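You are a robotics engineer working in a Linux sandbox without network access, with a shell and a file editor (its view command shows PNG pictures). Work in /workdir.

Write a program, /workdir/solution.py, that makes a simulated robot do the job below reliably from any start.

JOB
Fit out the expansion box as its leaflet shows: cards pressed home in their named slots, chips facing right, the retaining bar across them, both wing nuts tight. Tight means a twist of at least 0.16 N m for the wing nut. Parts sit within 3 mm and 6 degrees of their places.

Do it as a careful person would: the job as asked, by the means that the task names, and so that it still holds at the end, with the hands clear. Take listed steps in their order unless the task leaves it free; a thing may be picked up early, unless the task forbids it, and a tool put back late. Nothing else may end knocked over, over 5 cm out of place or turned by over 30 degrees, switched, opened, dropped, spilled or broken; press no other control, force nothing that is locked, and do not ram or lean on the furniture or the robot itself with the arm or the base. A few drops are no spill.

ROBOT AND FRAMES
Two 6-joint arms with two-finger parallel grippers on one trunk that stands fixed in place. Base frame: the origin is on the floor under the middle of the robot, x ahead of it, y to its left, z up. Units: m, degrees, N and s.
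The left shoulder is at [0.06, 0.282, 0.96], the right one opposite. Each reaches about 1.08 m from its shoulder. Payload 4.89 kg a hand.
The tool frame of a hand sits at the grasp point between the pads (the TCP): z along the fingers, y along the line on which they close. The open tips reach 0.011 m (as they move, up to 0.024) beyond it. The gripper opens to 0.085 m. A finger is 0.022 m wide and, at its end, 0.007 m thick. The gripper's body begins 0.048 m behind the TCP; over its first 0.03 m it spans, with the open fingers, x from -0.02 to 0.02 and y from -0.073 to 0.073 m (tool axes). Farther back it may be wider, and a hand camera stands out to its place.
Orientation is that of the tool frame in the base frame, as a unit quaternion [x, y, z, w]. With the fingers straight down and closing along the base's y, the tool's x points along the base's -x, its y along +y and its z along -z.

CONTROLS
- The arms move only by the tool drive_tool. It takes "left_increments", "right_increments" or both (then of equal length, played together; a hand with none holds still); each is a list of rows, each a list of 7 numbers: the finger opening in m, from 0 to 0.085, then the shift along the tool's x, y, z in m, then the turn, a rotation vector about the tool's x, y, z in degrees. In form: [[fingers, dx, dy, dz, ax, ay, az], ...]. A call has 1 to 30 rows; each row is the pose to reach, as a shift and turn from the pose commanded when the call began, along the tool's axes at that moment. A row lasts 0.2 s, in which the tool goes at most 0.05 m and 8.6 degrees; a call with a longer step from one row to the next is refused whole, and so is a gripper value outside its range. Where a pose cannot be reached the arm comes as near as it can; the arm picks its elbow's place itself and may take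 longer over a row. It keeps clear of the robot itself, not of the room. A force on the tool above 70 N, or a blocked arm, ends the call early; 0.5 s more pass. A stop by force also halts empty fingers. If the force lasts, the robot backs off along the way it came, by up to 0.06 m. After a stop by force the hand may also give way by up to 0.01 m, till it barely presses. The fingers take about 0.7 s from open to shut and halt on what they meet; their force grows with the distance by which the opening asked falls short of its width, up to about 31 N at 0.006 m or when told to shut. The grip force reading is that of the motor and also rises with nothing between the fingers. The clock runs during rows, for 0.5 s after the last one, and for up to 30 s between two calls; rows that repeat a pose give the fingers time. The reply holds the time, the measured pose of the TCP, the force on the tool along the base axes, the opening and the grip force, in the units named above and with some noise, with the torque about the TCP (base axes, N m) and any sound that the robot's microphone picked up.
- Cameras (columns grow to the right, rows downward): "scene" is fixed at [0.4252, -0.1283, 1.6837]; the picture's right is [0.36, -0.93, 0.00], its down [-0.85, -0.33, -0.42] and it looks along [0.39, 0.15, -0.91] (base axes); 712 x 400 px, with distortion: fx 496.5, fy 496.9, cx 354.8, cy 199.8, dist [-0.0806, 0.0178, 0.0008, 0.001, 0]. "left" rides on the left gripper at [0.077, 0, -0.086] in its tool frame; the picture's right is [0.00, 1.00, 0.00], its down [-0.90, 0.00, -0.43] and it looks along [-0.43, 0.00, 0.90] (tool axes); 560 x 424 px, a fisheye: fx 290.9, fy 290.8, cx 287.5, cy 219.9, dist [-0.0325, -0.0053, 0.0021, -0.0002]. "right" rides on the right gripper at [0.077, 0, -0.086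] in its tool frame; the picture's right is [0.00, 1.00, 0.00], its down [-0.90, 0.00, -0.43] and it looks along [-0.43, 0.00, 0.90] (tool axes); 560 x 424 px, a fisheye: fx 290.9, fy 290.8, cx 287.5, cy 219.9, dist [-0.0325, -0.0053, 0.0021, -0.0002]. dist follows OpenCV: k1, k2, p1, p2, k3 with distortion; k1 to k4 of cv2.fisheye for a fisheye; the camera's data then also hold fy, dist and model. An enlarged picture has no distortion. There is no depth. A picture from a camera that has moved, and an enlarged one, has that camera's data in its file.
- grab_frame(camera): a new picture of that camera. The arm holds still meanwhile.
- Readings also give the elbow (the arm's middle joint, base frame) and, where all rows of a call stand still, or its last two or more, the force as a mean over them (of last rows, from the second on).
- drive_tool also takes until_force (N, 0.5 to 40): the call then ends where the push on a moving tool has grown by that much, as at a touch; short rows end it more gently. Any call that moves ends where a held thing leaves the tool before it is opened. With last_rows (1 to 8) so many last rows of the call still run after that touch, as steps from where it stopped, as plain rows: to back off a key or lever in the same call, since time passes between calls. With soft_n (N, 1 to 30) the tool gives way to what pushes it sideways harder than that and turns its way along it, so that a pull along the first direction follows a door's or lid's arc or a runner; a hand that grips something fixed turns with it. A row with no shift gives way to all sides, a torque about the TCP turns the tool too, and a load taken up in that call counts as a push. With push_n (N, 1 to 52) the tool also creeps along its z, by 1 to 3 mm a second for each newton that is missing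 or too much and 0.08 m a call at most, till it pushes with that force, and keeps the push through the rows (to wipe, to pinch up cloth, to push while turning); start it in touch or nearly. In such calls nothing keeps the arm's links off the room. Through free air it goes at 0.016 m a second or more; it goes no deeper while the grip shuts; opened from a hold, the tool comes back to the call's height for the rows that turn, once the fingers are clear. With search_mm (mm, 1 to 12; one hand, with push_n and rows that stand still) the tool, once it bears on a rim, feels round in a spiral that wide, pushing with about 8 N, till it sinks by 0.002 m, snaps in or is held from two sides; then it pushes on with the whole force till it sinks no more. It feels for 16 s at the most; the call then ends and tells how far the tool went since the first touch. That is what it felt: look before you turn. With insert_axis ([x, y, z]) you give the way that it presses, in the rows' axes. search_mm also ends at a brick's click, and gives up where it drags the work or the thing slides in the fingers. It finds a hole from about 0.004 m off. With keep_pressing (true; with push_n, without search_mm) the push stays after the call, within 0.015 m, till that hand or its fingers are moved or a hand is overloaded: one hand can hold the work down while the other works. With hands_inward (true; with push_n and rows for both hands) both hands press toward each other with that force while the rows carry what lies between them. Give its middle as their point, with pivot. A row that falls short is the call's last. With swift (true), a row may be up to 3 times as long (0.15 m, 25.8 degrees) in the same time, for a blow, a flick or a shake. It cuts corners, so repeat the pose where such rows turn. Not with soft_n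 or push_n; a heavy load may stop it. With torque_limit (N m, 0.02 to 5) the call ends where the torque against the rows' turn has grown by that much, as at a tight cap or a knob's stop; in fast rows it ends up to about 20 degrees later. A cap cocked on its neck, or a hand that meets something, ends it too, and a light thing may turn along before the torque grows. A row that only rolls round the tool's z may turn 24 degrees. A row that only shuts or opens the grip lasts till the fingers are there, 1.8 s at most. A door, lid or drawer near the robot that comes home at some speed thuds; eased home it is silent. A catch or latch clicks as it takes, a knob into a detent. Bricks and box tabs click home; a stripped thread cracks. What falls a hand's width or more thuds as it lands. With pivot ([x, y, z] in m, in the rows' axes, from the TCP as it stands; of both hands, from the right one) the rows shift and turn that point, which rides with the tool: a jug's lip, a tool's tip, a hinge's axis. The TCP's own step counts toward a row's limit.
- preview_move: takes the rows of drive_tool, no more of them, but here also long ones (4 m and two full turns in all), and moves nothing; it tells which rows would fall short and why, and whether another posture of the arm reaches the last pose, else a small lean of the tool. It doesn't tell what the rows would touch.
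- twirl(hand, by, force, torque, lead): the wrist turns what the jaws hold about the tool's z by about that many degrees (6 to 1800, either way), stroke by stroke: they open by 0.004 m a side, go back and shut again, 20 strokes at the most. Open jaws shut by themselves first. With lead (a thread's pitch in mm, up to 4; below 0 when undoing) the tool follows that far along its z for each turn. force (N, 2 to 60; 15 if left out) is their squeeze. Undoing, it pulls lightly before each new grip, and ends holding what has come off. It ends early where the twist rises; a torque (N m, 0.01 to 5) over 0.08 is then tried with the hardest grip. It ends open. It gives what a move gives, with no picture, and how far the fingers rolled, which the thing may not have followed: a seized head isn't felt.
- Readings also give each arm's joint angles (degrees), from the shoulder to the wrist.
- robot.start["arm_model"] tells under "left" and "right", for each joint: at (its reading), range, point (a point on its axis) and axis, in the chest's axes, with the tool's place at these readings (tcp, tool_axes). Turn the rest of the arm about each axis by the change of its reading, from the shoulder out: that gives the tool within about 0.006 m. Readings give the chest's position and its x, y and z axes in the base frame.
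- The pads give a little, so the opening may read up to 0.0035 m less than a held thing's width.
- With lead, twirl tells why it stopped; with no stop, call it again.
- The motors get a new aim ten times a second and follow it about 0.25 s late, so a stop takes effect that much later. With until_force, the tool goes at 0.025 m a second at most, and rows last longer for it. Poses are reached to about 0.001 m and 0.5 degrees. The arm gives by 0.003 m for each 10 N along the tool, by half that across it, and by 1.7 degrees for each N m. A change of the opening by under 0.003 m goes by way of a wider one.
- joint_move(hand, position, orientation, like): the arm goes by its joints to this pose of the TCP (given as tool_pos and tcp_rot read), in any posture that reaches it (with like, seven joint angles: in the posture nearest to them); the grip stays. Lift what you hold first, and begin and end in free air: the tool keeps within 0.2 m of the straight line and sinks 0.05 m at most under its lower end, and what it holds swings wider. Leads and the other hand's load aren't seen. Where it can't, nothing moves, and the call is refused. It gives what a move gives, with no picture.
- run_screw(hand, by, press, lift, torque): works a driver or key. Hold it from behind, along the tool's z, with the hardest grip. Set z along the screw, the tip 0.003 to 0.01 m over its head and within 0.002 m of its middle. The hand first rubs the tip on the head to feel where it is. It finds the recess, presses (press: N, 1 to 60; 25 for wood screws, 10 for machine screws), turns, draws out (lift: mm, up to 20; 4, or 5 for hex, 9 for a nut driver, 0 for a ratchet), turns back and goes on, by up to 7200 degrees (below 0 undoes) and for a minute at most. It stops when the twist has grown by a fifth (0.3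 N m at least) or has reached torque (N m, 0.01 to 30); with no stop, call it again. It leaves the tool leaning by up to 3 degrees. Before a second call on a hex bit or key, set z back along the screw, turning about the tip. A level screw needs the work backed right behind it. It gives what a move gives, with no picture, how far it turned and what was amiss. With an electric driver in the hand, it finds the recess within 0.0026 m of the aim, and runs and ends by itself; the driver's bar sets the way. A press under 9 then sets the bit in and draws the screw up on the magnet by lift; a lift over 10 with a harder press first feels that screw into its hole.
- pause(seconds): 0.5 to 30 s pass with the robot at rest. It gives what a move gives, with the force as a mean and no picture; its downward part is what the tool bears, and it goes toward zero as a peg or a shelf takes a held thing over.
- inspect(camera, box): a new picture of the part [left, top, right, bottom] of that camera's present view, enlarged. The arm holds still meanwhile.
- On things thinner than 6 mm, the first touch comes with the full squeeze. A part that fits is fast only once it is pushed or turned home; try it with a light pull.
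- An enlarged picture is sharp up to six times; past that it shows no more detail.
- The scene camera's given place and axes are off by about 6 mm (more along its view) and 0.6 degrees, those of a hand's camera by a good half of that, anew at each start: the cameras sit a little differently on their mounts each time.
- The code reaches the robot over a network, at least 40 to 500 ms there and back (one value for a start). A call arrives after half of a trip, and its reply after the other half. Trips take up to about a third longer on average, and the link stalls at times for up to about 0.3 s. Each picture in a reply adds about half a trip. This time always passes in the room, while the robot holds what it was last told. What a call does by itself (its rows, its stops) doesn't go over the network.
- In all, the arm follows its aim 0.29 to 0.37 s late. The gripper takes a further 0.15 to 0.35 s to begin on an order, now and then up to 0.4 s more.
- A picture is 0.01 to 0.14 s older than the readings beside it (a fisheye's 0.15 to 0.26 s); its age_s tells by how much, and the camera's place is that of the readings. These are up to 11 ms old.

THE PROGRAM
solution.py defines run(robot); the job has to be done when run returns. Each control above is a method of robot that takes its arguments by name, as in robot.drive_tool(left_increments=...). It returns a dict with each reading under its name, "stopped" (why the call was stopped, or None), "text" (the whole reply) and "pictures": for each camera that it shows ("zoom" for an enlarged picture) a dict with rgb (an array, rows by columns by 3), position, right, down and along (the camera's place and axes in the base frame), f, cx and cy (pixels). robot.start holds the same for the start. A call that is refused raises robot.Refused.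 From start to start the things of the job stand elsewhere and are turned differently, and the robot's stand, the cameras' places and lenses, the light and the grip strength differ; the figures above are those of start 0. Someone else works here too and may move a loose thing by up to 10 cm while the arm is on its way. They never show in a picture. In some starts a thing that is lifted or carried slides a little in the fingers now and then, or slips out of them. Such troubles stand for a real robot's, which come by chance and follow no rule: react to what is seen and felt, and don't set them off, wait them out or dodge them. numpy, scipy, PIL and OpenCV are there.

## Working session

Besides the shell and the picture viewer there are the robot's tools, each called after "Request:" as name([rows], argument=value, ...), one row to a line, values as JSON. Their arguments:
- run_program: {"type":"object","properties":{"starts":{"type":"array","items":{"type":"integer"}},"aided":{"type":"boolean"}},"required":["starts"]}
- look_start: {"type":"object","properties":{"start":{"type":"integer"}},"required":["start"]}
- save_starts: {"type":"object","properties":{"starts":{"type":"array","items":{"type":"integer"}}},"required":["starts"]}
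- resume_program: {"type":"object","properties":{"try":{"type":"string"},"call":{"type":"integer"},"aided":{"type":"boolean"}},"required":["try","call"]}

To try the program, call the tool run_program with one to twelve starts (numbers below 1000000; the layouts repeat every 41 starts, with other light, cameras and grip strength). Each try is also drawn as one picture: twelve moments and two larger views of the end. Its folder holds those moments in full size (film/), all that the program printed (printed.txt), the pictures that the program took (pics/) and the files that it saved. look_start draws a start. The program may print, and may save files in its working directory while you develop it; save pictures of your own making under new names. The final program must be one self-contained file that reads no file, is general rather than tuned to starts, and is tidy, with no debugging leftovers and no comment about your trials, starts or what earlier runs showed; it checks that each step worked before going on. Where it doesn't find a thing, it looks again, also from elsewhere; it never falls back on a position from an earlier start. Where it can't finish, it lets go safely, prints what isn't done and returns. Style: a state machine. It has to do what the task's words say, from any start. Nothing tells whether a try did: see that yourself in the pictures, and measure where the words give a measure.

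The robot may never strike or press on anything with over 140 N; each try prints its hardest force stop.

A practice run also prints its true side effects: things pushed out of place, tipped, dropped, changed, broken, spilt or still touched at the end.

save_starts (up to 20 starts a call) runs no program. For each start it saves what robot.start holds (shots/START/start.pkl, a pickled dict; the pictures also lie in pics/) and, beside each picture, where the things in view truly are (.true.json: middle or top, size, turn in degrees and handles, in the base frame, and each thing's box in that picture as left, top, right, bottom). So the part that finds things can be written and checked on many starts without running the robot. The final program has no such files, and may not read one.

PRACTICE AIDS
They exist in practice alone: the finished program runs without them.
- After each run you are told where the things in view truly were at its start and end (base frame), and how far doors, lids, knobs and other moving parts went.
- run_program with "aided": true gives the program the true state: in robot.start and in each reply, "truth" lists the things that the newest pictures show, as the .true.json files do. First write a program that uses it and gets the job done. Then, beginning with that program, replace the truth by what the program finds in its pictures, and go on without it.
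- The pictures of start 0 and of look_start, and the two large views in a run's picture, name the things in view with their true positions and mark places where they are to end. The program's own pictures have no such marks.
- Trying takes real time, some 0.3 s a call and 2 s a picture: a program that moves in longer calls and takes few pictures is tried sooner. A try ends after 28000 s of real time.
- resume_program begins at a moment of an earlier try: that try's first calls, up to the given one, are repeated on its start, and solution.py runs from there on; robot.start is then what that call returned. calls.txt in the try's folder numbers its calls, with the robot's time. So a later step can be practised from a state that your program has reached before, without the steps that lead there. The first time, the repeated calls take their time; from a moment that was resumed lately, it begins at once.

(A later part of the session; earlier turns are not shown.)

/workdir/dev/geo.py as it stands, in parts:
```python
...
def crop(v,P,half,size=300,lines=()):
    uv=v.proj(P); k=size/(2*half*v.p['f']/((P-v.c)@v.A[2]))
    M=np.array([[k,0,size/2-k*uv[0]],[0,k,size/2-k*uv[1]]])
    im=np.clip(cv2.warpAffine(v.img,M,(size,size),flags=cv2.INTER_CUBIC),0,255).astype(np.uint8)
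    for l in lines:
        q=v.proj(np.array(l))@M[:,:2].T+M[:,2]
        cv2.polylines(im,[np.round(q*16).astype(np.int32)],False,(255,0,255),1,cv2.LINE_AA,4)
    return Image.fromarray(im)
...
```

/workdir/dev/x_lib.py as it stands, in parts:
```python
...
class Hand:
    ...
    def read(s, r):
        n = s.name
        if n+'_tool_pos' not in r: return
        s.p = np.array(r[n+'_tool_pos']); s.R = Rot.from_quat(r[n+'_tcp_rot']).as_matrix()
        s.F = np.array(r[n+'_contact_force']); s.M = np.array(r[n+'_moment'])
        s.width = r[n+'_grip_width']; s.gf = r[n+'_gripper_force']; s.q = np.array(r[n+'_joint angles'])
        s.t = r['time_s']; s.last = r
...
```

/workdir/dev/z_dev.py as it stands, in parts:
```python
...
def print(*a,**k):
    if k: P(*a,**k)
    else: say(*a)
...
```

Request:
run_program(starts=[1049,1050,1051,1052,1053,1054,1055,1056,1057,1058,1059,1060])

```text
start 1049: the program ran to its end; ended at 1124 s after 718 calls; force stops 0; side effects: none; picture: runs/060_start1049/film.png
truly, at the start (base frame, m): expansion box middle [0.856, 0.043, 0.8], turned -102.0 degrees; retaining bar middle [0.858, 0.311, 0.759], turned 6.0 degrees; memory card middle [0.802, -0.25, 0.788], turned -97.0 degrees; video card middle [0.815, -0.141, 0.788], turned 83.0 degrees; sound card middle [0.798, -0.286, 0.788], turned -97.0 degrees; disk card middle [0.811, -0.179, 0.788], turned -97.0 degrees; printer card middle [0.807, -0.212, 0.788], turned 83.0 degrees; wing nut middle [0.776, 0.441, 0.748], turned 21.0 degrees; wing nut middle [0.936, 0.431, 0.748], turned -36.0 degrees; bar rest middle [0.858, 0.311, 0.747], turned -84.0 degrees; card holder middle [0.806, -0.214, 0.752], turned -97.0 degrees; microswitch middle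 [0.633, -0.589, 0.745], turned 70.0 degrees; stick shaft middle [0.799, -0.655, 0.788], turned -90.0 degrees; gate plate middle [0.759, -0.655, 0.761], turned -90.0 degrees; microswitch middle [0.685, -0.651, 0.745], turned 10.0 degrees; microswitch middle [0.624, -0.658, 0.745], turned -165.0 degrees
truly, at the end (base frame, m): expansion box middle [0.856, 0.043, 0.8], turned -102.0 degrees; retaining bar middle [0.864, 0.041, 0.849], turned -102.0 degrees; memory card middle [0.879, 0.111, 0.801], turned -102.0 degrees; video card middle [0.871, 0.076, 0.801], turned -102.0 degrees; sound card middle [0.864, 0.041, 0.801], turned -102.0 degrees; disk card middle [0.857, 0.006, 0.801], turned -102.0 degrees; printer card middle [0.849, -0.03, 0.801], turned -102.0 degrees; wing nut middle [0.885, 0.143, 0.861], turned -99.0 degrees; wing nut middle [0.843, -0.061, 0.861], turned 68.0 degrees; microswitch middle [0.633, -0.589, 0.745], turned 70.0 degrees; folded club t-shirt middle [0.582, 0.688, 0.771], turned -89.0 degrees
the memory card is in place
the video card is in place
the sound card is in place
the disk card is in place
the printer card is in place
the retaining bar is in place
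the right wing nut slipped out of the left hand
the right wing nut is tight at 0.25 N m
the right wing nut is in place
the left wing nut is tight at 0.25 N m
the left wing nut is in place
the expansion box is fitted out

start 1050: the program ran to its end; ended at 1197 s after 730 calls; force stops 0; side effects: none; picture: runs/060_start1050/film.png
truly, at the start (base frame, m): expansion box middle [0.819, -0.011, 0.8], turned -75.0 degrees; retaining bar middle [0.807, 0.187, 0.759], turned 9.0 degrees; memory card middle [0.879, -0.303, 0.788], turned -88.0 degrees; video card middle [0.875, -0.193, 0.788], turned 92.0 degrees; sound card middle [0.88, -0.339, 0.788], turned -88.0 degrees; disk card middle [0.877, -0.231, 0.788], turned -88.0 degrees; printer card middle [0.878, -0.265, 0.788], turned 92.0 degrees; wing nut middle [0.742, 0.304, 0.748], turned 116.0 degrees; wing nut middle [0.838, 0.266, 0.748], turned 131.0 degrees; bar rest middle [0.807, 0.187, 0.747], turned -81.0 degrees
truly, at the end (base frame, m): expansion box middle [0.818, -0.01, 0.8], turned -75.0 degrees; retaining bar middle [0.827, -0.007, 0.849], turned -75.0 degrees; memory card middle [0.808, 0.062, 0.801], turned -75.0 degrees; video card middle [0.817, 0.027, 0.801], turned -75.0 degrees; sound card middle [0.827, -0.008, 0.801], turned -75.0 degrees; disk card middle [0.836, -0.043, 0.801], turned -75.0 degrees; printer card middle [0.845, -0.078, 0.801], turned -75.0 degrees; wing nut middle [0.853, -0.109, 0.861], turned 50.0 degrees; wing nut middle [0.8, 0.093, 0.861], turned 36.0 degrees; folded club t-shirt middle [0.582, 0.588, 0.771], turned -89.0 degrees; folded club t-shirt middle [0.585, 0.592, 0.75], turned -91.0 degrees
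the memory card is in place
the video card is in place
the sound card is in place
the disk card is in place
the printer card is in place
the retaining bar is in place
the right wing nut is tight at 0.27 N m
the right wing nut is in place
the left wing nut is tight at 0.24 N m
the left wing nut is in place
the expansion box is fitted out

start 1051: the program ran to its end; ended at 1148 s after 653 calls; force stops 0; side effects: none; picture: runs/060_start1051/film.png
truly, at the start (base frame, m): expansion box middle [0.726, -0.015, 0.8], turned -91.0 degrees; retaining bar middle [0.864, 0.219, 0.759], turned 1.0 degrees; memory card middle [0.738, -0.306, 0.788], turned -94.0 degrees; video card middle [0.745, -0.196, 0.788], turned 86.0 degrees; sound card middle [0.735, -0.342, 0.788], turned -94.0 degrees; disk card middle [0.743, -0.234, 0.788], turned -94.0 degrees; printer card middle [0.74, -0.268, 0.788], turned 86.0 degrees; wing nut middle [0.664, 0.296, 0.748], turned -3.0 degrees; wing nut middle [0.751, 0.377, 0.748], turned 24.0 degrees; card holder middle [0.74, -0.269, 0.752], turned -94.0 degrees; bar rest middle [0.864, 0.219, 0.747], turned -89.0 degrees; expansion box leaflet middle [0.892, -0.05, 0.889], turned -93.0 degrees
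truly, at the end (base frame, m): expansion box middle [0.726, -0.015, 0.8], turned -91.0 degrees; retaining bar middle [0.735, -0.015, 0.849], turned -91.0 degrees; memory card middle [0.736, 0.057, 0.801], turned -92.0 degrees; video card middle [0.735, 0.021, 0.801], turned -92.0 degrees; sound card middle [0.734, -0.015, 0.801], turned -91.0 degrees; disk card middle [0.734, -0.051, 0.801], turned -91.0 degrees; printer card middle [0.733, -0.087, 0.801], turned -91.0 degrees; wing nut middle [0.737, 0.089, 0.861], turned -147.0 degrees; wing nut middle [0.732, -0.119, 0.861], turned 17.0 degrees; folded club t-shirt middle [0.482, 0.638, 0.771], turned -89.0 degrees; folded club t-shirt middle [0.485, 0.642, 0.75], turned -91.0 degrees; microswitch middle [0.533, -0.64, 0.745], turned 70.0 degrees
the memory card is in place
the video card is in place
the sound card is in place
the disk card is in place
the printer card is in place
the retaining bar is in place
the right wing nut is tight at 0.30 N m
the right wing nut is in place
the left wing nut is not where it was
the left wing nut is tight at 0.25 N m
the left wing nut is in place
the expansion box is fitted out

start 1052: the program ran to its end; ended at 1059 s after 638 calls; force stops 0; side effects: none; picture: runs/060_start1052/film.png
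truly, at the start (base frame, m): expansion box middle [0.878, -0.003, 0.8], turned -93.0 degrees; retaining bar middle [0.893, 0.249, 0.759], turned -12.0 degrees; memory card middle [0.785, -0.312, 0.788], turned -106.0 degrees; video card middle [0.816, -0.206, 0.788], turned 74.0 degrees; sound card middle [0.775, -0.347, 0.788], turned -106.0 degrees; disk card middle [0.805, -0.243, 0.788], turned -106.0 degrees; printer card middle [0.796, -0.276, 0.788], turned 74.0 degrees; wing nut middle [0.947, 0.406, 0.748], turned -21.0 degrees; wing nut middle [0.769, 0.348, 0.748], turned -85.0 degrees; bar rest middle [0.893, 0.249, 0.747], turned -102.0 degrees; card holder middle [0.795, -0.277, 0.752], turned -106.0 degrees; expansion box leaflet middle [1.036, -0.004, 0.889], turned -89.0 degrees
truly, at the end (base frame, m): expansion box middle [0.877, -0.003, 0.8], turned -93.0 degrees; retaining bar middle [0.886, -0.004, 0.849], turned -93.0 degrees; memory card middle [0.89, 0.069, 0.801], turned -93.0 degrees; video card middle [0.888, 0.033, 0.801], turned -93.0 degrees; sound card middle [0.886, -0.003, 0.801], turned -93.0 degrees; disk card middle [0.884, -0.039, 0.801], turned -93.0 degrees; printer card middle [0.882, -0.075, 0.801], turned -93.0 degrees; wing nut middle [0.88, -0.107, 0.861], turned -141.0 degrees; wing nut middle [0.891, 0.101, 0.861], turned -117.0 degrees; folded club t-shirt middle [0.582, 0.638, 0.771], turned -89.0 degrees; folded club t-shirt middle [0.585, 0.642, 0.75], turned -91.0 degrees
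the memory card is in place
the video card is in place
the sound card is in place
the disk card is in place
the printer card is in place
the retaining bar is in place
the right arm: stopped in row 4 (right hand): the held thing left the tool; the commanded pose is now the measured one
the right wing nut is tight at 0.46 N m
the right wing nut is in place
the left wing nut is tight at 0.30 N m
the left wing nut is in place
the expansion box is fitted out

start 1053: the program ran to its end; ended at 1147 s after 687 calls; force stops 0; side effects: none; picture: runs/060_start1053/film.png
truly, at the start (base frame, m): expansion box middle [0.46, -0.527, 0.8], turned -123.0 degrees; retaining bar middle [0.588, -0.374, 0.759], turned -67.0 degrees; memory card middle [0.187, -0.723, 0.788], turned -153.0 degrees; video card middle [0.285, -0.673, 0.788], turned 27.0 degrees; sound card middle [0.155, -0.74, 0.788], turned -153.0 degrees; disk card middle [0.251, -0.691, 0.788], turned -153.0 degrees; printer card middle [0.221, -0.706, 0.788], turned 27.0 degrees; wing nut middle [0.599, -0.255, 0.748], turned -85.0 degrees; wing nut middle [0.729, -0.358, 0.748], turned -90.0 degrees; card holder middle [0.22, -0.706, 0.752], turned -153.0 degrees; expansion box leaflet middle [0.546, -0.709, 0.889], turned -134.0 degrees; folded club t-shirt middle [0.721, 0.11, 0.771], turned -134.0 degrees; folded club t-shirt middle [0.726, 0.111, 0.75], turned -136.0 degrees; bar rest middle [0.588, -0.374, 0.747], turned -157.0 degrees
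truly, at the end (base frame, m): expansion box middle [0.459, -0.527, 0.8], turned -124.0 degrees; retaining bar middle [0.466, -0.533, 0.849], turned 56.0 degrees; memory card middle [0.506, -0.472, 0.801], turned -124.0 degrees; video card middle [0.486, -0.502, 0.801], turned -124.0 degrees; sound card middle [0.466, -0.532, 0.801], turned -124.0 degrees; disk card middle [0.446, -0.562, 0.801], turned -124.0 degrees; printer card middle [0.426, -0.592, 0.801], turned -124.0 degrees; wing nut middle [0.524, -0.445, 0.861], turned -150.0 degrees; wing nut middle [0.408, -0.618, 0.861], turned 178.0 degrees; card holder middle [0.22, -0.706, 0.752], turned -153.0 degrees
the memory card is in place
the video card is in place
the sound card is in place
the disk card is in place
the printer card is in place
the retaining bar is in place
the right wing nut is tight at 0.24 N m
the right wing nut is in place
the left wing nut is tight at 0.25 N m
the left wing nut is in place
the expansion box is fitted out

start 1054: the program ran to its end; ended at 975 s after 636 calls; force stops 0; side effects: none; picture: runs/060_start1054/film.png
truly, at the start (base frame, m): expansion box middle [0.743, 0.076, 0.8], turned -81.0 degrees; retaining bar middle [0.765, 0.265, 0.759], turned 0.0 degrees; memory card middle [0.767, -0.205, 0.788], turned -97.0 degrees; video card middle [0.781, -0.096, 0.788], turned 83.0 degrees; sound card middle [0.762, -0.241, 0.788], turned -97.0 degrees; disk card middle [0.776, -0.134, 0.788], turned -97.0 degrees; printer card middle [0.772, -0.167, 0.788], turned 83.0 degrees; wing nut middle [0.695, 0.377, 0.748], turned 122.0 degrees; wing nut middle [0.782, 0.372, 0.748], turned -62.0 degrees; bar rest middle [0.765, 0.265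, 0.747], turned -90.0 degrees; card holder middle [0.771, -0.169, 0.752], turned -97.0 degrees
truly, at the end (base frame, m): expansion box middle [0.743, 0.077, 0.8], turned -81.0 degrees; retaining bar middle [0.75, 0.078, 0.849], turned -81.0 degrees; memory card middle [0.74, 0.149, 0.801], turned -81.0 degrees; video card middle [0.745, 0.114, 0.801], turned -81.0 degrees; sound card middle [0.751, 0.078, 0.801], turned -81.0 degrees; disk card middle [0.757, 0.043, 0.801], turned -81.0 degrees; printer card middle [0.763, 0.007, 0.801], turned -81.0 degrees; wing nut middle [0.734, 0.181, 0.861], turned 18.0 degrees; wing nut middle [0.768, -0.024, 0.861], turned -147.0 degrees; microswitch middle [0.533, -0.59, 0.745], turned 70.0 degrees; folded club t-shirt middle [0.482, 0.688, 0.771], turned -89.0 degrees; microswitch middle [0.524, -0.659, 0.745], turned -165.0 degrees; microswitch middle [0.585, -0.651, 0.745], turned 10.0 degrees
the memory card is in place
the video card is in place
the sound card is in place
the disk card is in place
the printer card is in place
the retaining bar is in place
the right wing nut is tight at 0.24 N m
the right wing nut is in place
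the left wing nut is tight at 0.27 N m
the left wing nut is in place
the expansion box is fitted out

start 1055: the program ran to its end; ended at 1017 s after 663 calls; force stops 0; side effects: none; picture: runs/060_start1055/film.png
truly, at the start (base frame, m): expansion box middle [0.744, 0.114, 0.8], turned -104.0 degrees; retaining bar middle [0.731, 0.346, 0.759], turned 7.0 degrees; memory card middle [0.685, -0.181, 0.788], turned -83.0 degrees; video card middle [0.673, -0.071, 0.788], turned 97.0 degrees; sound card middle [0.689, -0.217, 0.788], turned -83.0 degrees; disk card middle [0.677, -0.109, 0.788], turned -83.0 degrees; printer card middle [0.681, -0.143, 0.788], turned 97.0 degrees; wing nut middle [0.705, 0.461, 0.748], turned 119.0 degrees; wing nut middle [0.912, 0.393, 0.748], turned 33.0 degrees; card holder middle [0.681, -0.144, 0.752], turned -83.0 degrees; bar rest middle [0.731, 0.346, 0.747], turned -83.0 degrees; expansion box leaflet middle [0.931, 0.073, 0.889], turned -87.0 degrees; microswitch middle [0.533, -0.54, 0.745], turned 70.0 degrees; stick shaft middle [0.699, -0.605, 0.788], turned -90.0 degrees; gate plate middle [0.659, -0.605, 0.761], turned -90.0 degrees
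truly, at the end (base frame, m): expansion box middle [0.743, 0.114, 0.8], turned -105.0 degrees; retaining bar middle [0.751, 0.111, 0.849], turned 75.0 degrees; memory card middle [0.769, 0.182, 0.801], turned -104.0 degrees; video card middle [0.76, 0.147, 0.801], turned -105.0 degrees; sound card middle [0.751, 0.112, 0.801], turned -105.0 degrees; disk card middle [0.742, 0.077, 0.801], turned -105.0 degrees; printer card middle [0.733, 0.042, 0.801], turned -104.0 degrees; wing nut middle [0.725, 0.011, 0.861], turned 18.0 degrees; wing nut middle [0.778, 0.213, 0.861], turned 37.0 degrees; microswitch middle [0.533, -0.54, 0.745], turned 70.0 degrees; folded club t-shirt middle [0.482, 0.738, 0.771], turned -89.0 degrees; microswitch middle [0.524, -0.609, 0.745], turned -165.0 degrees; folded club t-shirt middle [0.485, 0.742, 0.75], turned -91.0 degrees; microswitch middle [0.585, -0.601, 0.745], turned 10.0 degrees; gate plate middle [0.659, -0.605, 0.761], turned -90.0 degrees; stick shaft middle [0.699, -0.605, 0.788], turned -90.0 degrees
the memory card is in place
the video card is in place
the sound card is in place
the disk card is in place
the printer card is in place
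the retaining bar is in place
the right wing nut is tight at 0.28 N m
the right wing nut is in place
the left wing nut is tight at 0.27 N m
the left wing nut is in place
the expansion box is fitted out

start 1056: the program ran to its end; ended at 1212 s after 793 calls; force stops 0; side effects: none; picture: runs/060_start1056/film.png
truly, at the start (base frame, m): expansion box middle [0.799, 0.144, 0.8], turned 88.0 degrees; retaining bar middle [0.863, 0.352, 0.759], turned -14.0 degrees; memory card middle [0.859, -0.23, 0.788], turned -69.0 degrees; video card middle [0.82, -0.127, 0.788], turned 111.0 degrees; sound card middle [0.872, -0.263, 0.788], turned -69.0 degrees; disk card middle [0.833, -0.163, 0.788], turned -69.0 degrees; printer card middle [0.845, -0.194, 0.788], turned 111.0 degrees; wing nut middle [0.824, 0.424, 0.748], turned 14.0 degrees; wing nut middle [0.864, 0.461, 0.748], turned 5.0 degrees; card holder middle [0.846, -0.195, 0.752], turned -69.0 degrees; bar rest middle [0.863, 0.352, 0.747], turned -104.0 degrees
truly, at the end (base frame, m): expansion box middle [0.795, 0.143, 0.8], turned 85.0 degrees; retaining bar middle [0.787, 0.144, 0.849], turned -95.0 degrees; memory card middle [0.78, 0.072, 0.801], turned 85.0 degrees; video card middle [0.783, 0.108, 0.801], turned 85.0 degrees; sound card middle [0.787, 0.144, 0.801], turned 85.0 degrees; disk card middle [0.79, 0.18, 0.801], turned 85.0 degrees; printer card middle [0.793, 0.216, 0.801], turned 85.0 degrees; wing nut middle [0.777, 0.04, 0.861], turned 40.0 degrees; wing nut middle [0.796, 0.248, 0.861], turned -138.0 degrees; folded club t-shirt middle [0.582, 0.738, 0.771], turned -89.0 degrees; microswitch middle [0.633, -0.54, 0.745], turned 70.0 degrees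; microswitch middle [0.624, -0.609, 0.745], turned -165.0 degrees; folded club t-shirt middle [0.585, 0.742, 0.75], turned -91.0 degrees
the memory card is in place
the video card is in place
the sound card is in place
the disk card is in place
the printer card is in place
the retaining bar is in place
the left wing nut is tight at 0.25 N m
the left wing nut is in place
the right wing nut is tight at 0.29 N m
the right wing nut is in place
the expansion box is fitted out

start 1057: the program ran to its end; ended at 1006 s after 643 calls; force stops 0; side effects: none; picture: runs/060_start1057/film.png
truly, at the start (base frame, m): expansion box middle [0.742, 0.105, 0.8], turned -93.0 degrees; retaining bar middle [0.839, 0.297, 0.759], turned -5.0 degrees; memory card middle [0.798, -0.214, 0.788], turned -84.0 degrees; video card middle [0.785, -0.104, 0.788], turned 96.0 degrees; sound card middle [0.802, -0.25, 0.788], turned -84.0 degrees; disk card middle [0.789, -0.142, 0.788], turned -84.0 degrees; printer card middle [0.793, -0.176, 0.788], turned 96.0 degrees; wing nut middle [0.702, 0.376, 0.748], turned -35.0 degrees; wing nut middle [0.855, 0.377, 0.748], turned 171.0 degrees; card holder middle [0.793, -0.177, 0.752], turned -84.0 degrees; microswitch middle [0.533, -0.59, 0.745], turned 70.0 degrees; expansion box leaflet middle [0.932, -0.039, 0.889], turned -90.0 degrees; bar rest middle [0.839, 0.297, 0.747], turned -95.0 degrees; stick shaft middle [0.699, -0.655, 0.788], turned -90.0 degrees; gate plate middle [0.659, -0.655, 0.761], turned -90.0 degrees
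truly, at the end (base frame, m): expansion box middle [0.741, 0.105, 0.8], turned -93.0 degrees; retaining bar middle [0.75, 0.105, 0.849], turned -93.0 degrees; memory card middle [0.754, 0.177, 0.801], turned -93.0 degrees; video card middle [0.752, 0.141, 0.801], turned -93.0 degrees; sound card middle [0.75, 0.105, 0.801], turned -93.0 degrees; disk card middle [0.748, 0.069, 0.801], turned -93.0 degrees; printer card middle [0.746, 0.033, 0.801], turned -93.0 degrees; wing nut middle [0.744, 0.001, 0.861], turned -144.0 degrees; wing nut middle [0.755, 0.209, 0.861], turned 46.0 degrees; folded club t-shirt middle [0.482, 0.688, 0.771], turned -89.0 degrees; folded club t-shirt middle [0.485, 0.692, 0.75], turned -91.0 degrees; microswitch middle [0.533, -0.59, 0.745], turned 70.0 degrees; microswitch middle [0.524, -0.659, 0.745], turned -165.0 degrees; microswitch middle [0.585, -0.651, 0.745], turned 10.0 degrees
the memory card is in place
the video card is in place
the sound card is in place
the disk card is in place
the printer card is in place
the retaining bar is in place
the right wing nut is tight at 0.25 N m
the right wing nut is in place
the left wing nut is tight at 0.25 N m
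the left wing nut is in place
the expansion box is fitted out

start 1058: the program ran to its end; ended at 1262 s after 725 calls; force stops 0; side effects: none; picture: runs/060_start1058/film.png
truly, at the start (base frame, m): expansion box middle [0.741, -0.042, 0.8], turned 117.0 degrees; retaining bar middle [0.748, 0.153, 0.759], turned -3.0 degrees; memory card middle [0.675, -0.337, 0.788], turned -89.0 degrees; video card middle [0.672, -0.227, 0.788], turned 91.0 degrees; sound card middle [0.676, -0.373, 0.788], turned -89.0 degrees; disk card middle [0.673, -0.265, 0.788], turned -89.0 degrees; printer card middle [0.674, -0.298, 0.788], turned 91.0 degrees; wing nut middle [0.681, 0.318, 0.748], turned -173.0 degrees; wing nut middle [0.886, 0.255, 0.748], turned -40.0 degrees; card holder middle [0.674, -0.3, 0.752], turned -89.0 degrees; microswitch middle [0.533, -0.689, 0.745], turned 70.0 degrees; stick shaft middle [0.699, -0.755, 0.788], turned -90.0 degrees; gate plate middle [0.659, -0.755, 0.761], turned -90.0 degrees; bar rest middle [0.748, 0.153, 0.747], turned -93.0 degrees; parts rest middle [0.677, -0.755, 0.749], turned -90.0 degrees; microswitch middle [0.586, -0.751, 0.745], turned 10.0 degrees
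truly, at the end (base frame, m): expansion box middle [0.741, -0.042, 0.8], turned 117.0 degrees; retaining bar middle [0.733, -0.045, 0.849], turned -63.0 degrees; memory card middle [0.767, -0.11, 0.801], turned 117.0 degrees; video card middle [0.75, -0.078, 0.801], turned 117.0 degrees; sound card middle [0.734, -0.046, 0.801], turned 117.0 degrees; disk card middle [0.717, -0.014, 0.801], turned 117.0 degrees; printer card middle [0.701, 0.018, 0.801], turned 117.0 degrees; wing nut middle [0.686, 0.047, 0.861], turned -138.0 degrees; wing nut middle [0.781, -0.138, 0.861], turned -103.0 degrees; folded club t-shirt middle [0.482, 0.588, 0.771], turned -89.0 degrees; folded club t-shirt middle [0.485, 0.592, 0.75], turned -91.0 degrees; card holder middle [0.674, -0.3, 0.752], turned -89.0 degrees
the memory card is in place
the video card is in place
the sound card is in place
the disk card is in place
the printer card is in place
the retaining bar is in place
the left wing nut slipped out of the left hand
the left wing nut is not where it was
the left wing nut is tight at 0.24 N m
the left wing nut is in place
the right wing nut is tight at 0.26 N m
the right wing nut is in place
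the expansion box is fitted out

start 1059: the program ran to its end; ended at 1007 s after 638 calls; force stops 0; side effects: none; picture: runs/060_start1059/film.png
truly, at the start (base frame, m): expansion box middle [0.67, -0.079, 0.8], turned -89.0 degrees; retaining bar middle [0.714, 0.129, 0.759], turned 18.0 degrees; memory card middle [0.722, -0.376, 0.788], turned -75.0 degrees; video card middle [0.694, -0.27, 0.788], turned 105.0 degrees; sound card middle [0.731, -0.411, 0.788], turned -75.0 degrees; disk card middle [0.704, -0.307, 0.788], turned -75.0 degrees; printer card middle [0.712, -0.339, 0.788], turned 105.0 degrees; wing nut middle [0.609, 0.301, 0.748], turned 35.0 degrees; wing nut middle [0.695, 0.288, 0.748], turned -173.0 degrees; card holder middle [0.713, -0.341, 0.752], turned -75.0 degrees; bar rest middle [0.714, 0.129, 0.747], turned -72.0 degrees; expansion box leaflet middle [0.888, -0.087, 0.889], turned -89.0 degrees
truly, at the end (base frame, m): expansion box middle [0.669, -0.079, 0.8], turned -89.0 degrees; retaining bar middle [0.677, -0.079, 0.849], turned 91.0 degrees; memory card middle [0.677, -0.007, 0.801], turned -89.0 degrees; video card middle [0.677, -0.043, 0.801], turned -89.0 degrees; sound card middle [0.678, -0.079, 0.801], turned -89.0 degrees; disk card middle [0.678, -0.115, 0.801], turned -89.0 degrees; printer card middle [0.679, -0.151, 0.801], turned -89.0 degrees; wing nut middle [0.676, 0.025, 0.861], turned 21.0 degrees; wing nut middle [0.679, -0.183, 0.861], turned -158.0 degrees; folded club t-shirt middle [0.432, 0.538, 0.771], turned -89.0 degrees; folded club t-shirt middle [0.435, 0.542, 0.75], turned -91.0 degrees; microswitch middle [0.483, -0.739, 0.745], turned 70.0 degrees
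the memory card is in place
the video card is in place
the sound card is in place
the disk card is in place
the printer card is in place
the retaining bar is in place
the right wing nut is tight at 0.27 N m
the right wing nut is in place
the left wing nut is tight at 0.26 N m
the left wing nut is in place
the expansion box is fitted out

start 1060: the program ran to its end; ended at 1074 s after 683 calls; force stops 0; side effects: none; picture: runs/060_start1060/film.png
truly, at the start (base frame, m): expansion box middle [0.823, 0.15, 0.8], turned -85.0 degrees; retaining bar middle [0.808, 0.355, 0.759], turned -20.0 degrees; memory card middle [0.853, -0.17, 0.788], turned -101.0 degrees; video card middle [0.873, -0.061, 0.788], turned 79.0 degrees; sound card middle [0.846, -0.205, 0.788], turned -101.0 degrees; disk card middle [0.866, -0.099, 0.788], turned -101.0 degrees; printer card middle [0.86, -0.132, 0.788], turned 79.0 degrees; wing nut middle [0.852, 0.451, 0.748], turned 110.0 degrees; wing nut middle [1.02, 0.466, 0.748], turned 142.0 degrees; bar rest middle [0.808, 0.355, 0.747], turned -110.0 degrees; card holder middle [0.86, -0.133, 0.752], turned -101.0 degrees; microswitch middle [0.633, -0.54, 0.745], turned 70.0 degrees; expansion box leaflet middle [1.038, 0.169, 0.889], turned -91.0 degrees
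truly, at the end (base frame, m): expansion box middle [0.822, 0.15, 0.8], turned -85.0 degrees; retaining bar middle [0.832, 0.15, 0.849], turned 95.0 degrees; memory card middle [0.824, 0.222, 0.801], turned -85.0 degrees; video card middle [0.828, 0.186, 0.801], turned -85.0 degrees; sound card middle [0.831, 0.151, 0.801], turned -84.0 degrees; disk card middle [0.834, 0.115, 0.801], turned -85.0 degrees; printer card middle [0.838, 0.079, 0.801], turned -84.0 degrees; wing nut middle [0.821, 0.254, 0.861], turned 44.0 degrees; wing nut middle [0.84, 0.047, 0.861], turned 134.0 degrees; microswitch middle [0.633, -0.54, 0.745], turned 70.0 degrees; microswitch middle [0.624, -0.609, 0.745], turned -165.0 degrees
the memory card is in place
the video card is in place
the sound card is in place
the disk card is in place
the printer card is in place
the retaining bar is in place
the right wing nut is tight at 0.24 N m
the right wing nut is in place
the left wing nut is tight at 0.24 N m
the left wing nut is in place
the expansion box is fitted out
```

```bash
cd /workdir; cmp solution.py dev/old/solution_058.py && echo same; wc -l solution.py; python3 -c "import ast;ast.parse(open('solution.py').read());print('parses')"; grep -n "open(\|truth\|imwrite\|pickle\|np.save\|np.load" solution.py | head; cat dev/endcheck.py; ls -d runs/060_* runs/059_*; ls runs/060_* | head -20
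```

```text
same
2416 solution.py
parses
import numpy as np,sys
# rows: start | box x y yaw | bar x y yaw | 5 cards x y yaw | 2 nuts x y
for line in sys.stdin:
    v=[float(t) for t in line.split()]; s=int(v[0]); b=np.array(v[1:3]); yaw=v[3]
    pts=[v[4:6]]+[v[7+3*k:9+3*k] for k in range(5)]; yaws=[v[6]]+[v[9+3*k] for k in range(5)]; nuts=[v[22:24],v[24:26]]
    a=np.radians(yaw); R=np.array([[np.cos(a),-np.sin(a)],[np.sin(a),np.cos(a)]]); o=b+R@(0,.0085)
    loc=(np.array(pts+nuts)-o)@R; want=np.array([(0,0)]+[(.036*(k-2),0) for k in range(5)]+[(np.sign(p[0])*.104,0) for p in loc[6:]])
    dy=[abs((yaws[0]-yaw+90)%180-90)]+[abs((y-yaw+180)%360-180) for y in yaws[1:]]
    print(s,f'worst {np.linalg.norm(loc-want,axis=1).max()*1000:.1f} mm {max(dy):.0f} deg; nuts on both studs',loc[6,0]*loc[7,0]<0)
runs/059_start230
runs/059_start240
runs/059_start241
runs/059_start242
runs/060_start1049
runs/060_start1050
runs/060_start1051
runs/060_start1052
runs/060_start1053
runs/060_start1054
runs/060_start1055
runs/060_start1056
runs/060_start1057
runs/060_start1058
runs/060_start1059
runs/060_start1060
runs/060_start1049:
calls.txt
film
film.png
pics
printed.txt
solution.py

runs/060_start1050:
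calls.txt
film
film.png
pics
printed.txt
solution.py

runs/060_start1051:
calls.txt
film
film.png
```

```bash
cd /workdir; for d in runs/*_start10{37..60}; do [ -d $d ] || continue; echo "== $d $(cmp -s $d/solution.py solution.py && echo same-file)"; cat $d/printed.txt | cut -c1-160; done | head -330; tail -5 runs/060_start1056/calls.txt | cut -c1-300
```

```text
== runs/058_start1037 same-file
the memory card is in place
the video card is in place
the sound card is in place
the disk card is in place
the printer card is in place
the retaining bar is in place
the right wing nut slipped out of the right hand
the right wing nut is tight at 0.25 N m
the right wing nut is in place
the left wing nut slipped out of the left hand
the left wing nut is tight at 0.24 N m
the left wing nut is in place
the expansion box is fitted out
== runs/058_start1038 same-file
the memory card is in place
the video card is in place
the sound card is in place
the disk card is in place
the printer card is in place
the retaining bar is in place
the right wing nut is tight at 0.27 N m
the right wing nut is in place
the left wing nut is tight at 0.24 N m
the left wing nut is in place
the expansion box is fitted out
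== runs/058_start1039 same-file
the memory card is in place
the video card is in place
the sound card is in place
the disk card is in place
the printer card is in place
the retaining bar is in place
the right wing nut is tight at 0.24 N m
the right wing nut is in place
the left wing nut is tight at 0.25 N m
the left wing nut is in place
the expansion box is fitted out
== runs/058_start1040 same-file
the memory card is in place
the video card is in place
the sound card is in place
the disk card is in place
the printer card is in place
the retaining bar is in place
the left wing nut slipped out of the right hand
the left wing nut is tight at 0.28 N m
the left wing nut is in place
the right wing nut is tight at 0.24 N m
the right wing nut is in place
the expansion box is fitted out
== runs/058_start1041 same-file
the memory card is in place
the video card is in place
the sound card is in place
the disk card is in place
the printer card is in place
the retaining bar is in place
the right wing nut is tight at 0.26 N m
the right wing nut is in place
the left wing nut is tight at 0.26 N m
the left wing nut is in place
the expansion box is fitted out
== runs/058_start1042 same-file
the memory card is in place
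the video card is in place
the sound card is in place
the disk card is in place
a card is not fast: pressing on the printer card
the printer card is in place
the retaining bar is in place
the right wing nut is tight at 0.26 N m
the right wing nut is in place
the left wing nut is tight at 0.27 N m
the left wing nut is in place
the expansion box is fitted out
== runs/058_start1043 same-file
the memory card is in place
the video card is in place
the sound card is in place
the disk card is in place
the printer card is in place
the retaining bar is in place
the right wing nut is tight at 0.24 N m
the right wing nut is in place
the left wing nut is tight at 0.26 N m
the left wing nut is in place
the expansion box is fitted out
== runs/058_start1044 same-file
the memory card is in place
the video card is in place
the sound card is in place
the disk card is in place
the printer card is in place
the retaining bar is in place
the right wing nut is tight at 0.25 N m
the right wing nut is in place
the left wing nut is tight at 0.26 N m
the left wing nut is in place
the expansion box is fitted out
== runs/058_start1045 same-file
the memory card is in place
the video card is in place
the sound card is in place
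the disk card is in place
the printer card is in place
the retaining bar is in place
the right wing nut is tight at 0.26 N m
the right wing nut is in place
the left wing nut is tight at 0.25 N m
the left wing nut is in place
the expansion box is fitted out
== runs/058_start1046 same-file
the memory card is in place
the video card is in place
the sound card is in place
the disk card is in place
the printer card is in place
the retaining bar is in place
the right wing nut is tight at 0.26 N m
the right wing nut is in place
the left wing nut is tight at 0.28 N m
the left wing nut is in place
the expansion box is fitted out
== runs/058_start1047 same-file
the memory card is in place
the video card is in place
the sound card is in place
the disk card is in place
the printer card is in place
the retaining bar is in place
the right wing nut is tight at 0.25 N m
the right wing nut is in place
the left wing nut is tight at 0.25 N m
the left wing nut is in place
the expansion box is fitted out
== runs/058_start1048 same-file
the memory card is in place
the video card is in place
the sound card is in place
the disk card is in place
the printer card is in place
the retaining bar is in place
the right wing nut is tight at 0.25 N m
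the right wing nut is in place
the left wing nut is tight at 0.26 N m
the left wing nut is in place
the expansion box is fitted out
== runs/060_start1049 same-file
the memory card is in place
the video card is in place
the sound card is in place
the disk card is in place
the printer card is in place
the retaining bar is in place
the right wing nut slipped out of the left hand
the right wing nut is tight at 0.25 N m
the right wing nut is in place
the left wing nut is tight at 0.25 N m
the left wing nut is in place
the expansion box is fitted out
== runs/060_start1050 same-file
the memory card is in place
the video card is in place
the sound card is in place
the disk card is in place
the printer card is in place
the retaining bar is in place
the right wing nut is tight at 0.27 N m
the right wing nut is in place
the left wing nut is tight at 0.24 N m
the left wing nut is in place
the expansion box is fitted out
== runs/060_start1051 same-file
the memory card is in place
the video card is in place
the sound card is in place
the disk card is in place
the printer card is in place
the retaining bar is in place
the right wing nut is tight at 0.30 N m
the right wing nut is in place
the left wing nut is not where it was
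the left wing nut is tight at 0.25 N m
the left wing nut is in place
the expansion box is fitted out
== runs/060_start1052 same-file
the memory card is in place
the video card is in place
the sound card is in place
the disk card is in place
the printer card is in place
the retaining bar is in place
the right arm: stopped in row 4 (right hand): the held thing left the tool; the commanded pose is now the measured one
the right wing nut is tight at 0.46 N m
the right wing nut is in place
the left wing nut is tight at 0.30 N m
the left wing nut is in place
the expansion box is fitted out
== runs/060_start1053 same-file
the memory card is in place
the video card is in place
the sound card is in place
the disk card is in place
the printer card is in place
the retaining bar is in place
the right wing nut is tight at 0.24 N m
the right wing nut is in place
the left wing nut is tight at 0.25 N m
the left wing nut is in place
the expansion box is fitted out
== runs/060_start1054 same-file
the memory card is in place
the video card is in place
the sound card is in place
the disk card is in place
the printer card is in place
the retaining bar is in place
the right wing nut is tight at 0.24 N m
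the right wing nut is in place
the left wing nut is tight at 0.27 N m
the left wing nut is in place
the expansion box is fitted out
== runs/060_start1055 same-file
the memory card is in place
the video card is in place
the sound card is in place
the disk card is in place
the printer card is in place
the retaining bar is in place
the right wing nut is tight at 0.28 N m
the right wing nut is in place
the left wing nut is tight at 0.27 N m
the left wing nut is in place
the expansion box is fitted out
== runs/060_start1056 same-file
the memory card is in place
the video card is in place
the sound card is in place
the disk card is in place
the printer card is in place
the retaining bar is in place
the left wing nut is tight at 0.25 N m
the left wing nut is in place
the right wing nut is tight at 0.29 N m
the right wing nut is in place
the expansion box is fitted out
== runs/060_start1057 same-file
the memory card is in place
the video card is in place
the sound card is in place
the disk card is in place
the printer card is in place
the retaining bar is in place
the right wing nut is tight at 0.25 N m
the right wing nut is in place
the left wing nut is tight at 0.25 N m
the left wing nut is in place
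the expansion box is fitted out
== runs/060_start1058 same-file
the memory card is in place
the video card is in place
the sound card is in place
the disk card is in place
the printer card is in place
the retaining bar is in place
the left wing nut slipped out of the left hand
the left wing nut is not where it was
the left wing nut is tight at 0.24 N m
the left wing nut is in place
the right wing nut is tight at 0.26 N m
the right wing nut is in place
the expansion box is fitted out
== runs/060_start1059 same-file
the memory card is in place
the video card is in place
the sound card is in place
the disk card is in place
the printer card is in place
the retaining bar is in place
the right wing nut is tight at 0.27 N m
the right wing nut is in place
the left wing nut is tight at 0.26 N m
the left wing nut is in place
the expansion box is fitted out
== runs/060_start1060 same-file
the memory card is in place
the video card is in place
the sound card is in place
the disk card is in place
the printer card is in place
the retaining bar is in place
the right wing nut is tight at 0.24 N m
the right wing nut is in place
the left wing nut is tight at 0.24 N m
the left wing nut is in place
the expansion box is fitted out
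789 1204.5 s pause
790 1205.5 s pause
791 1207.0 s drive_tool
792 1208.3 s drive_tool
793 1212.2 s drive_tool
```

View /workdir/runs/060_start1056/film.png

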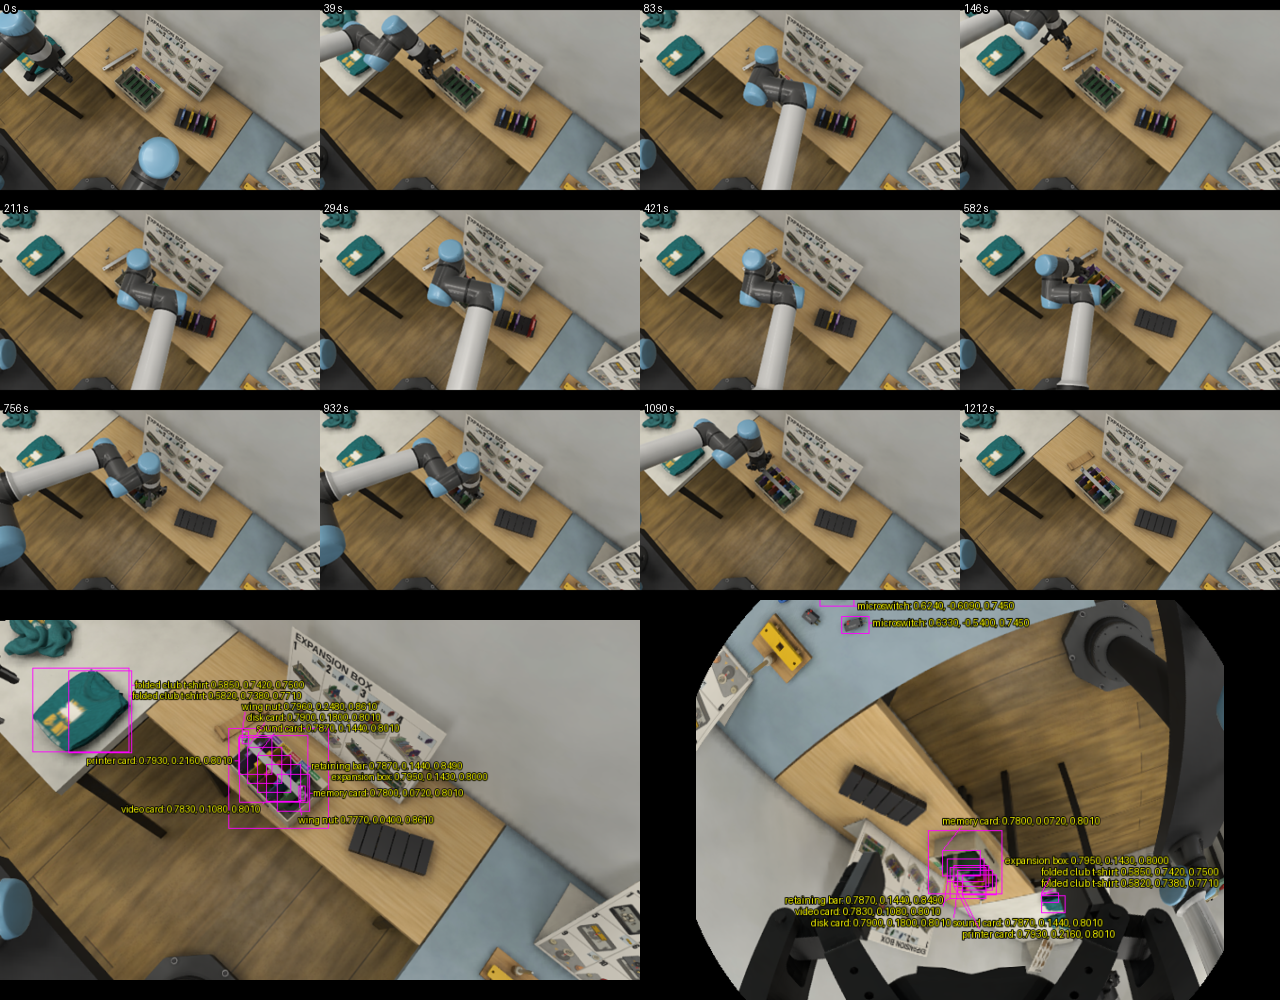

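```bash
cd /workdir; ls runs/060_start1056/film; python3 - <<'E'
from PIL import Image, ImageDraw
S=[1049,1050,1051,1052,1053,1054,1055,1057,1058,1059,1060]
for g in range(0,11,3):
    ss=S[g:g+3]; out=Image.new('RGB',(1600,500*len(ss)))
    for i,s in enumerate(ss):
        im=Image.open(f'runs/060_start{s}/film.png').convert('RGB'); w,h=im.size
        c=im.crop((0,h-400,w,h)).resize((1600,500),Image.LANCZOS); ImageDraw.Draw(c).text((4,4),f'START {s}',fill='white'); out.paste(c,(0,500*i))
    out.save(f'dev/ends_060_{g//3}.png')
E
```

```text
00_0s.png
01_39s.png
02_83s.png
03_146s.png
04_211s.png
05_294s.png
06_421s.png
07_582s.png
08_756s.png
09_932s.png
10_1090s.png
11_1212s.png
```

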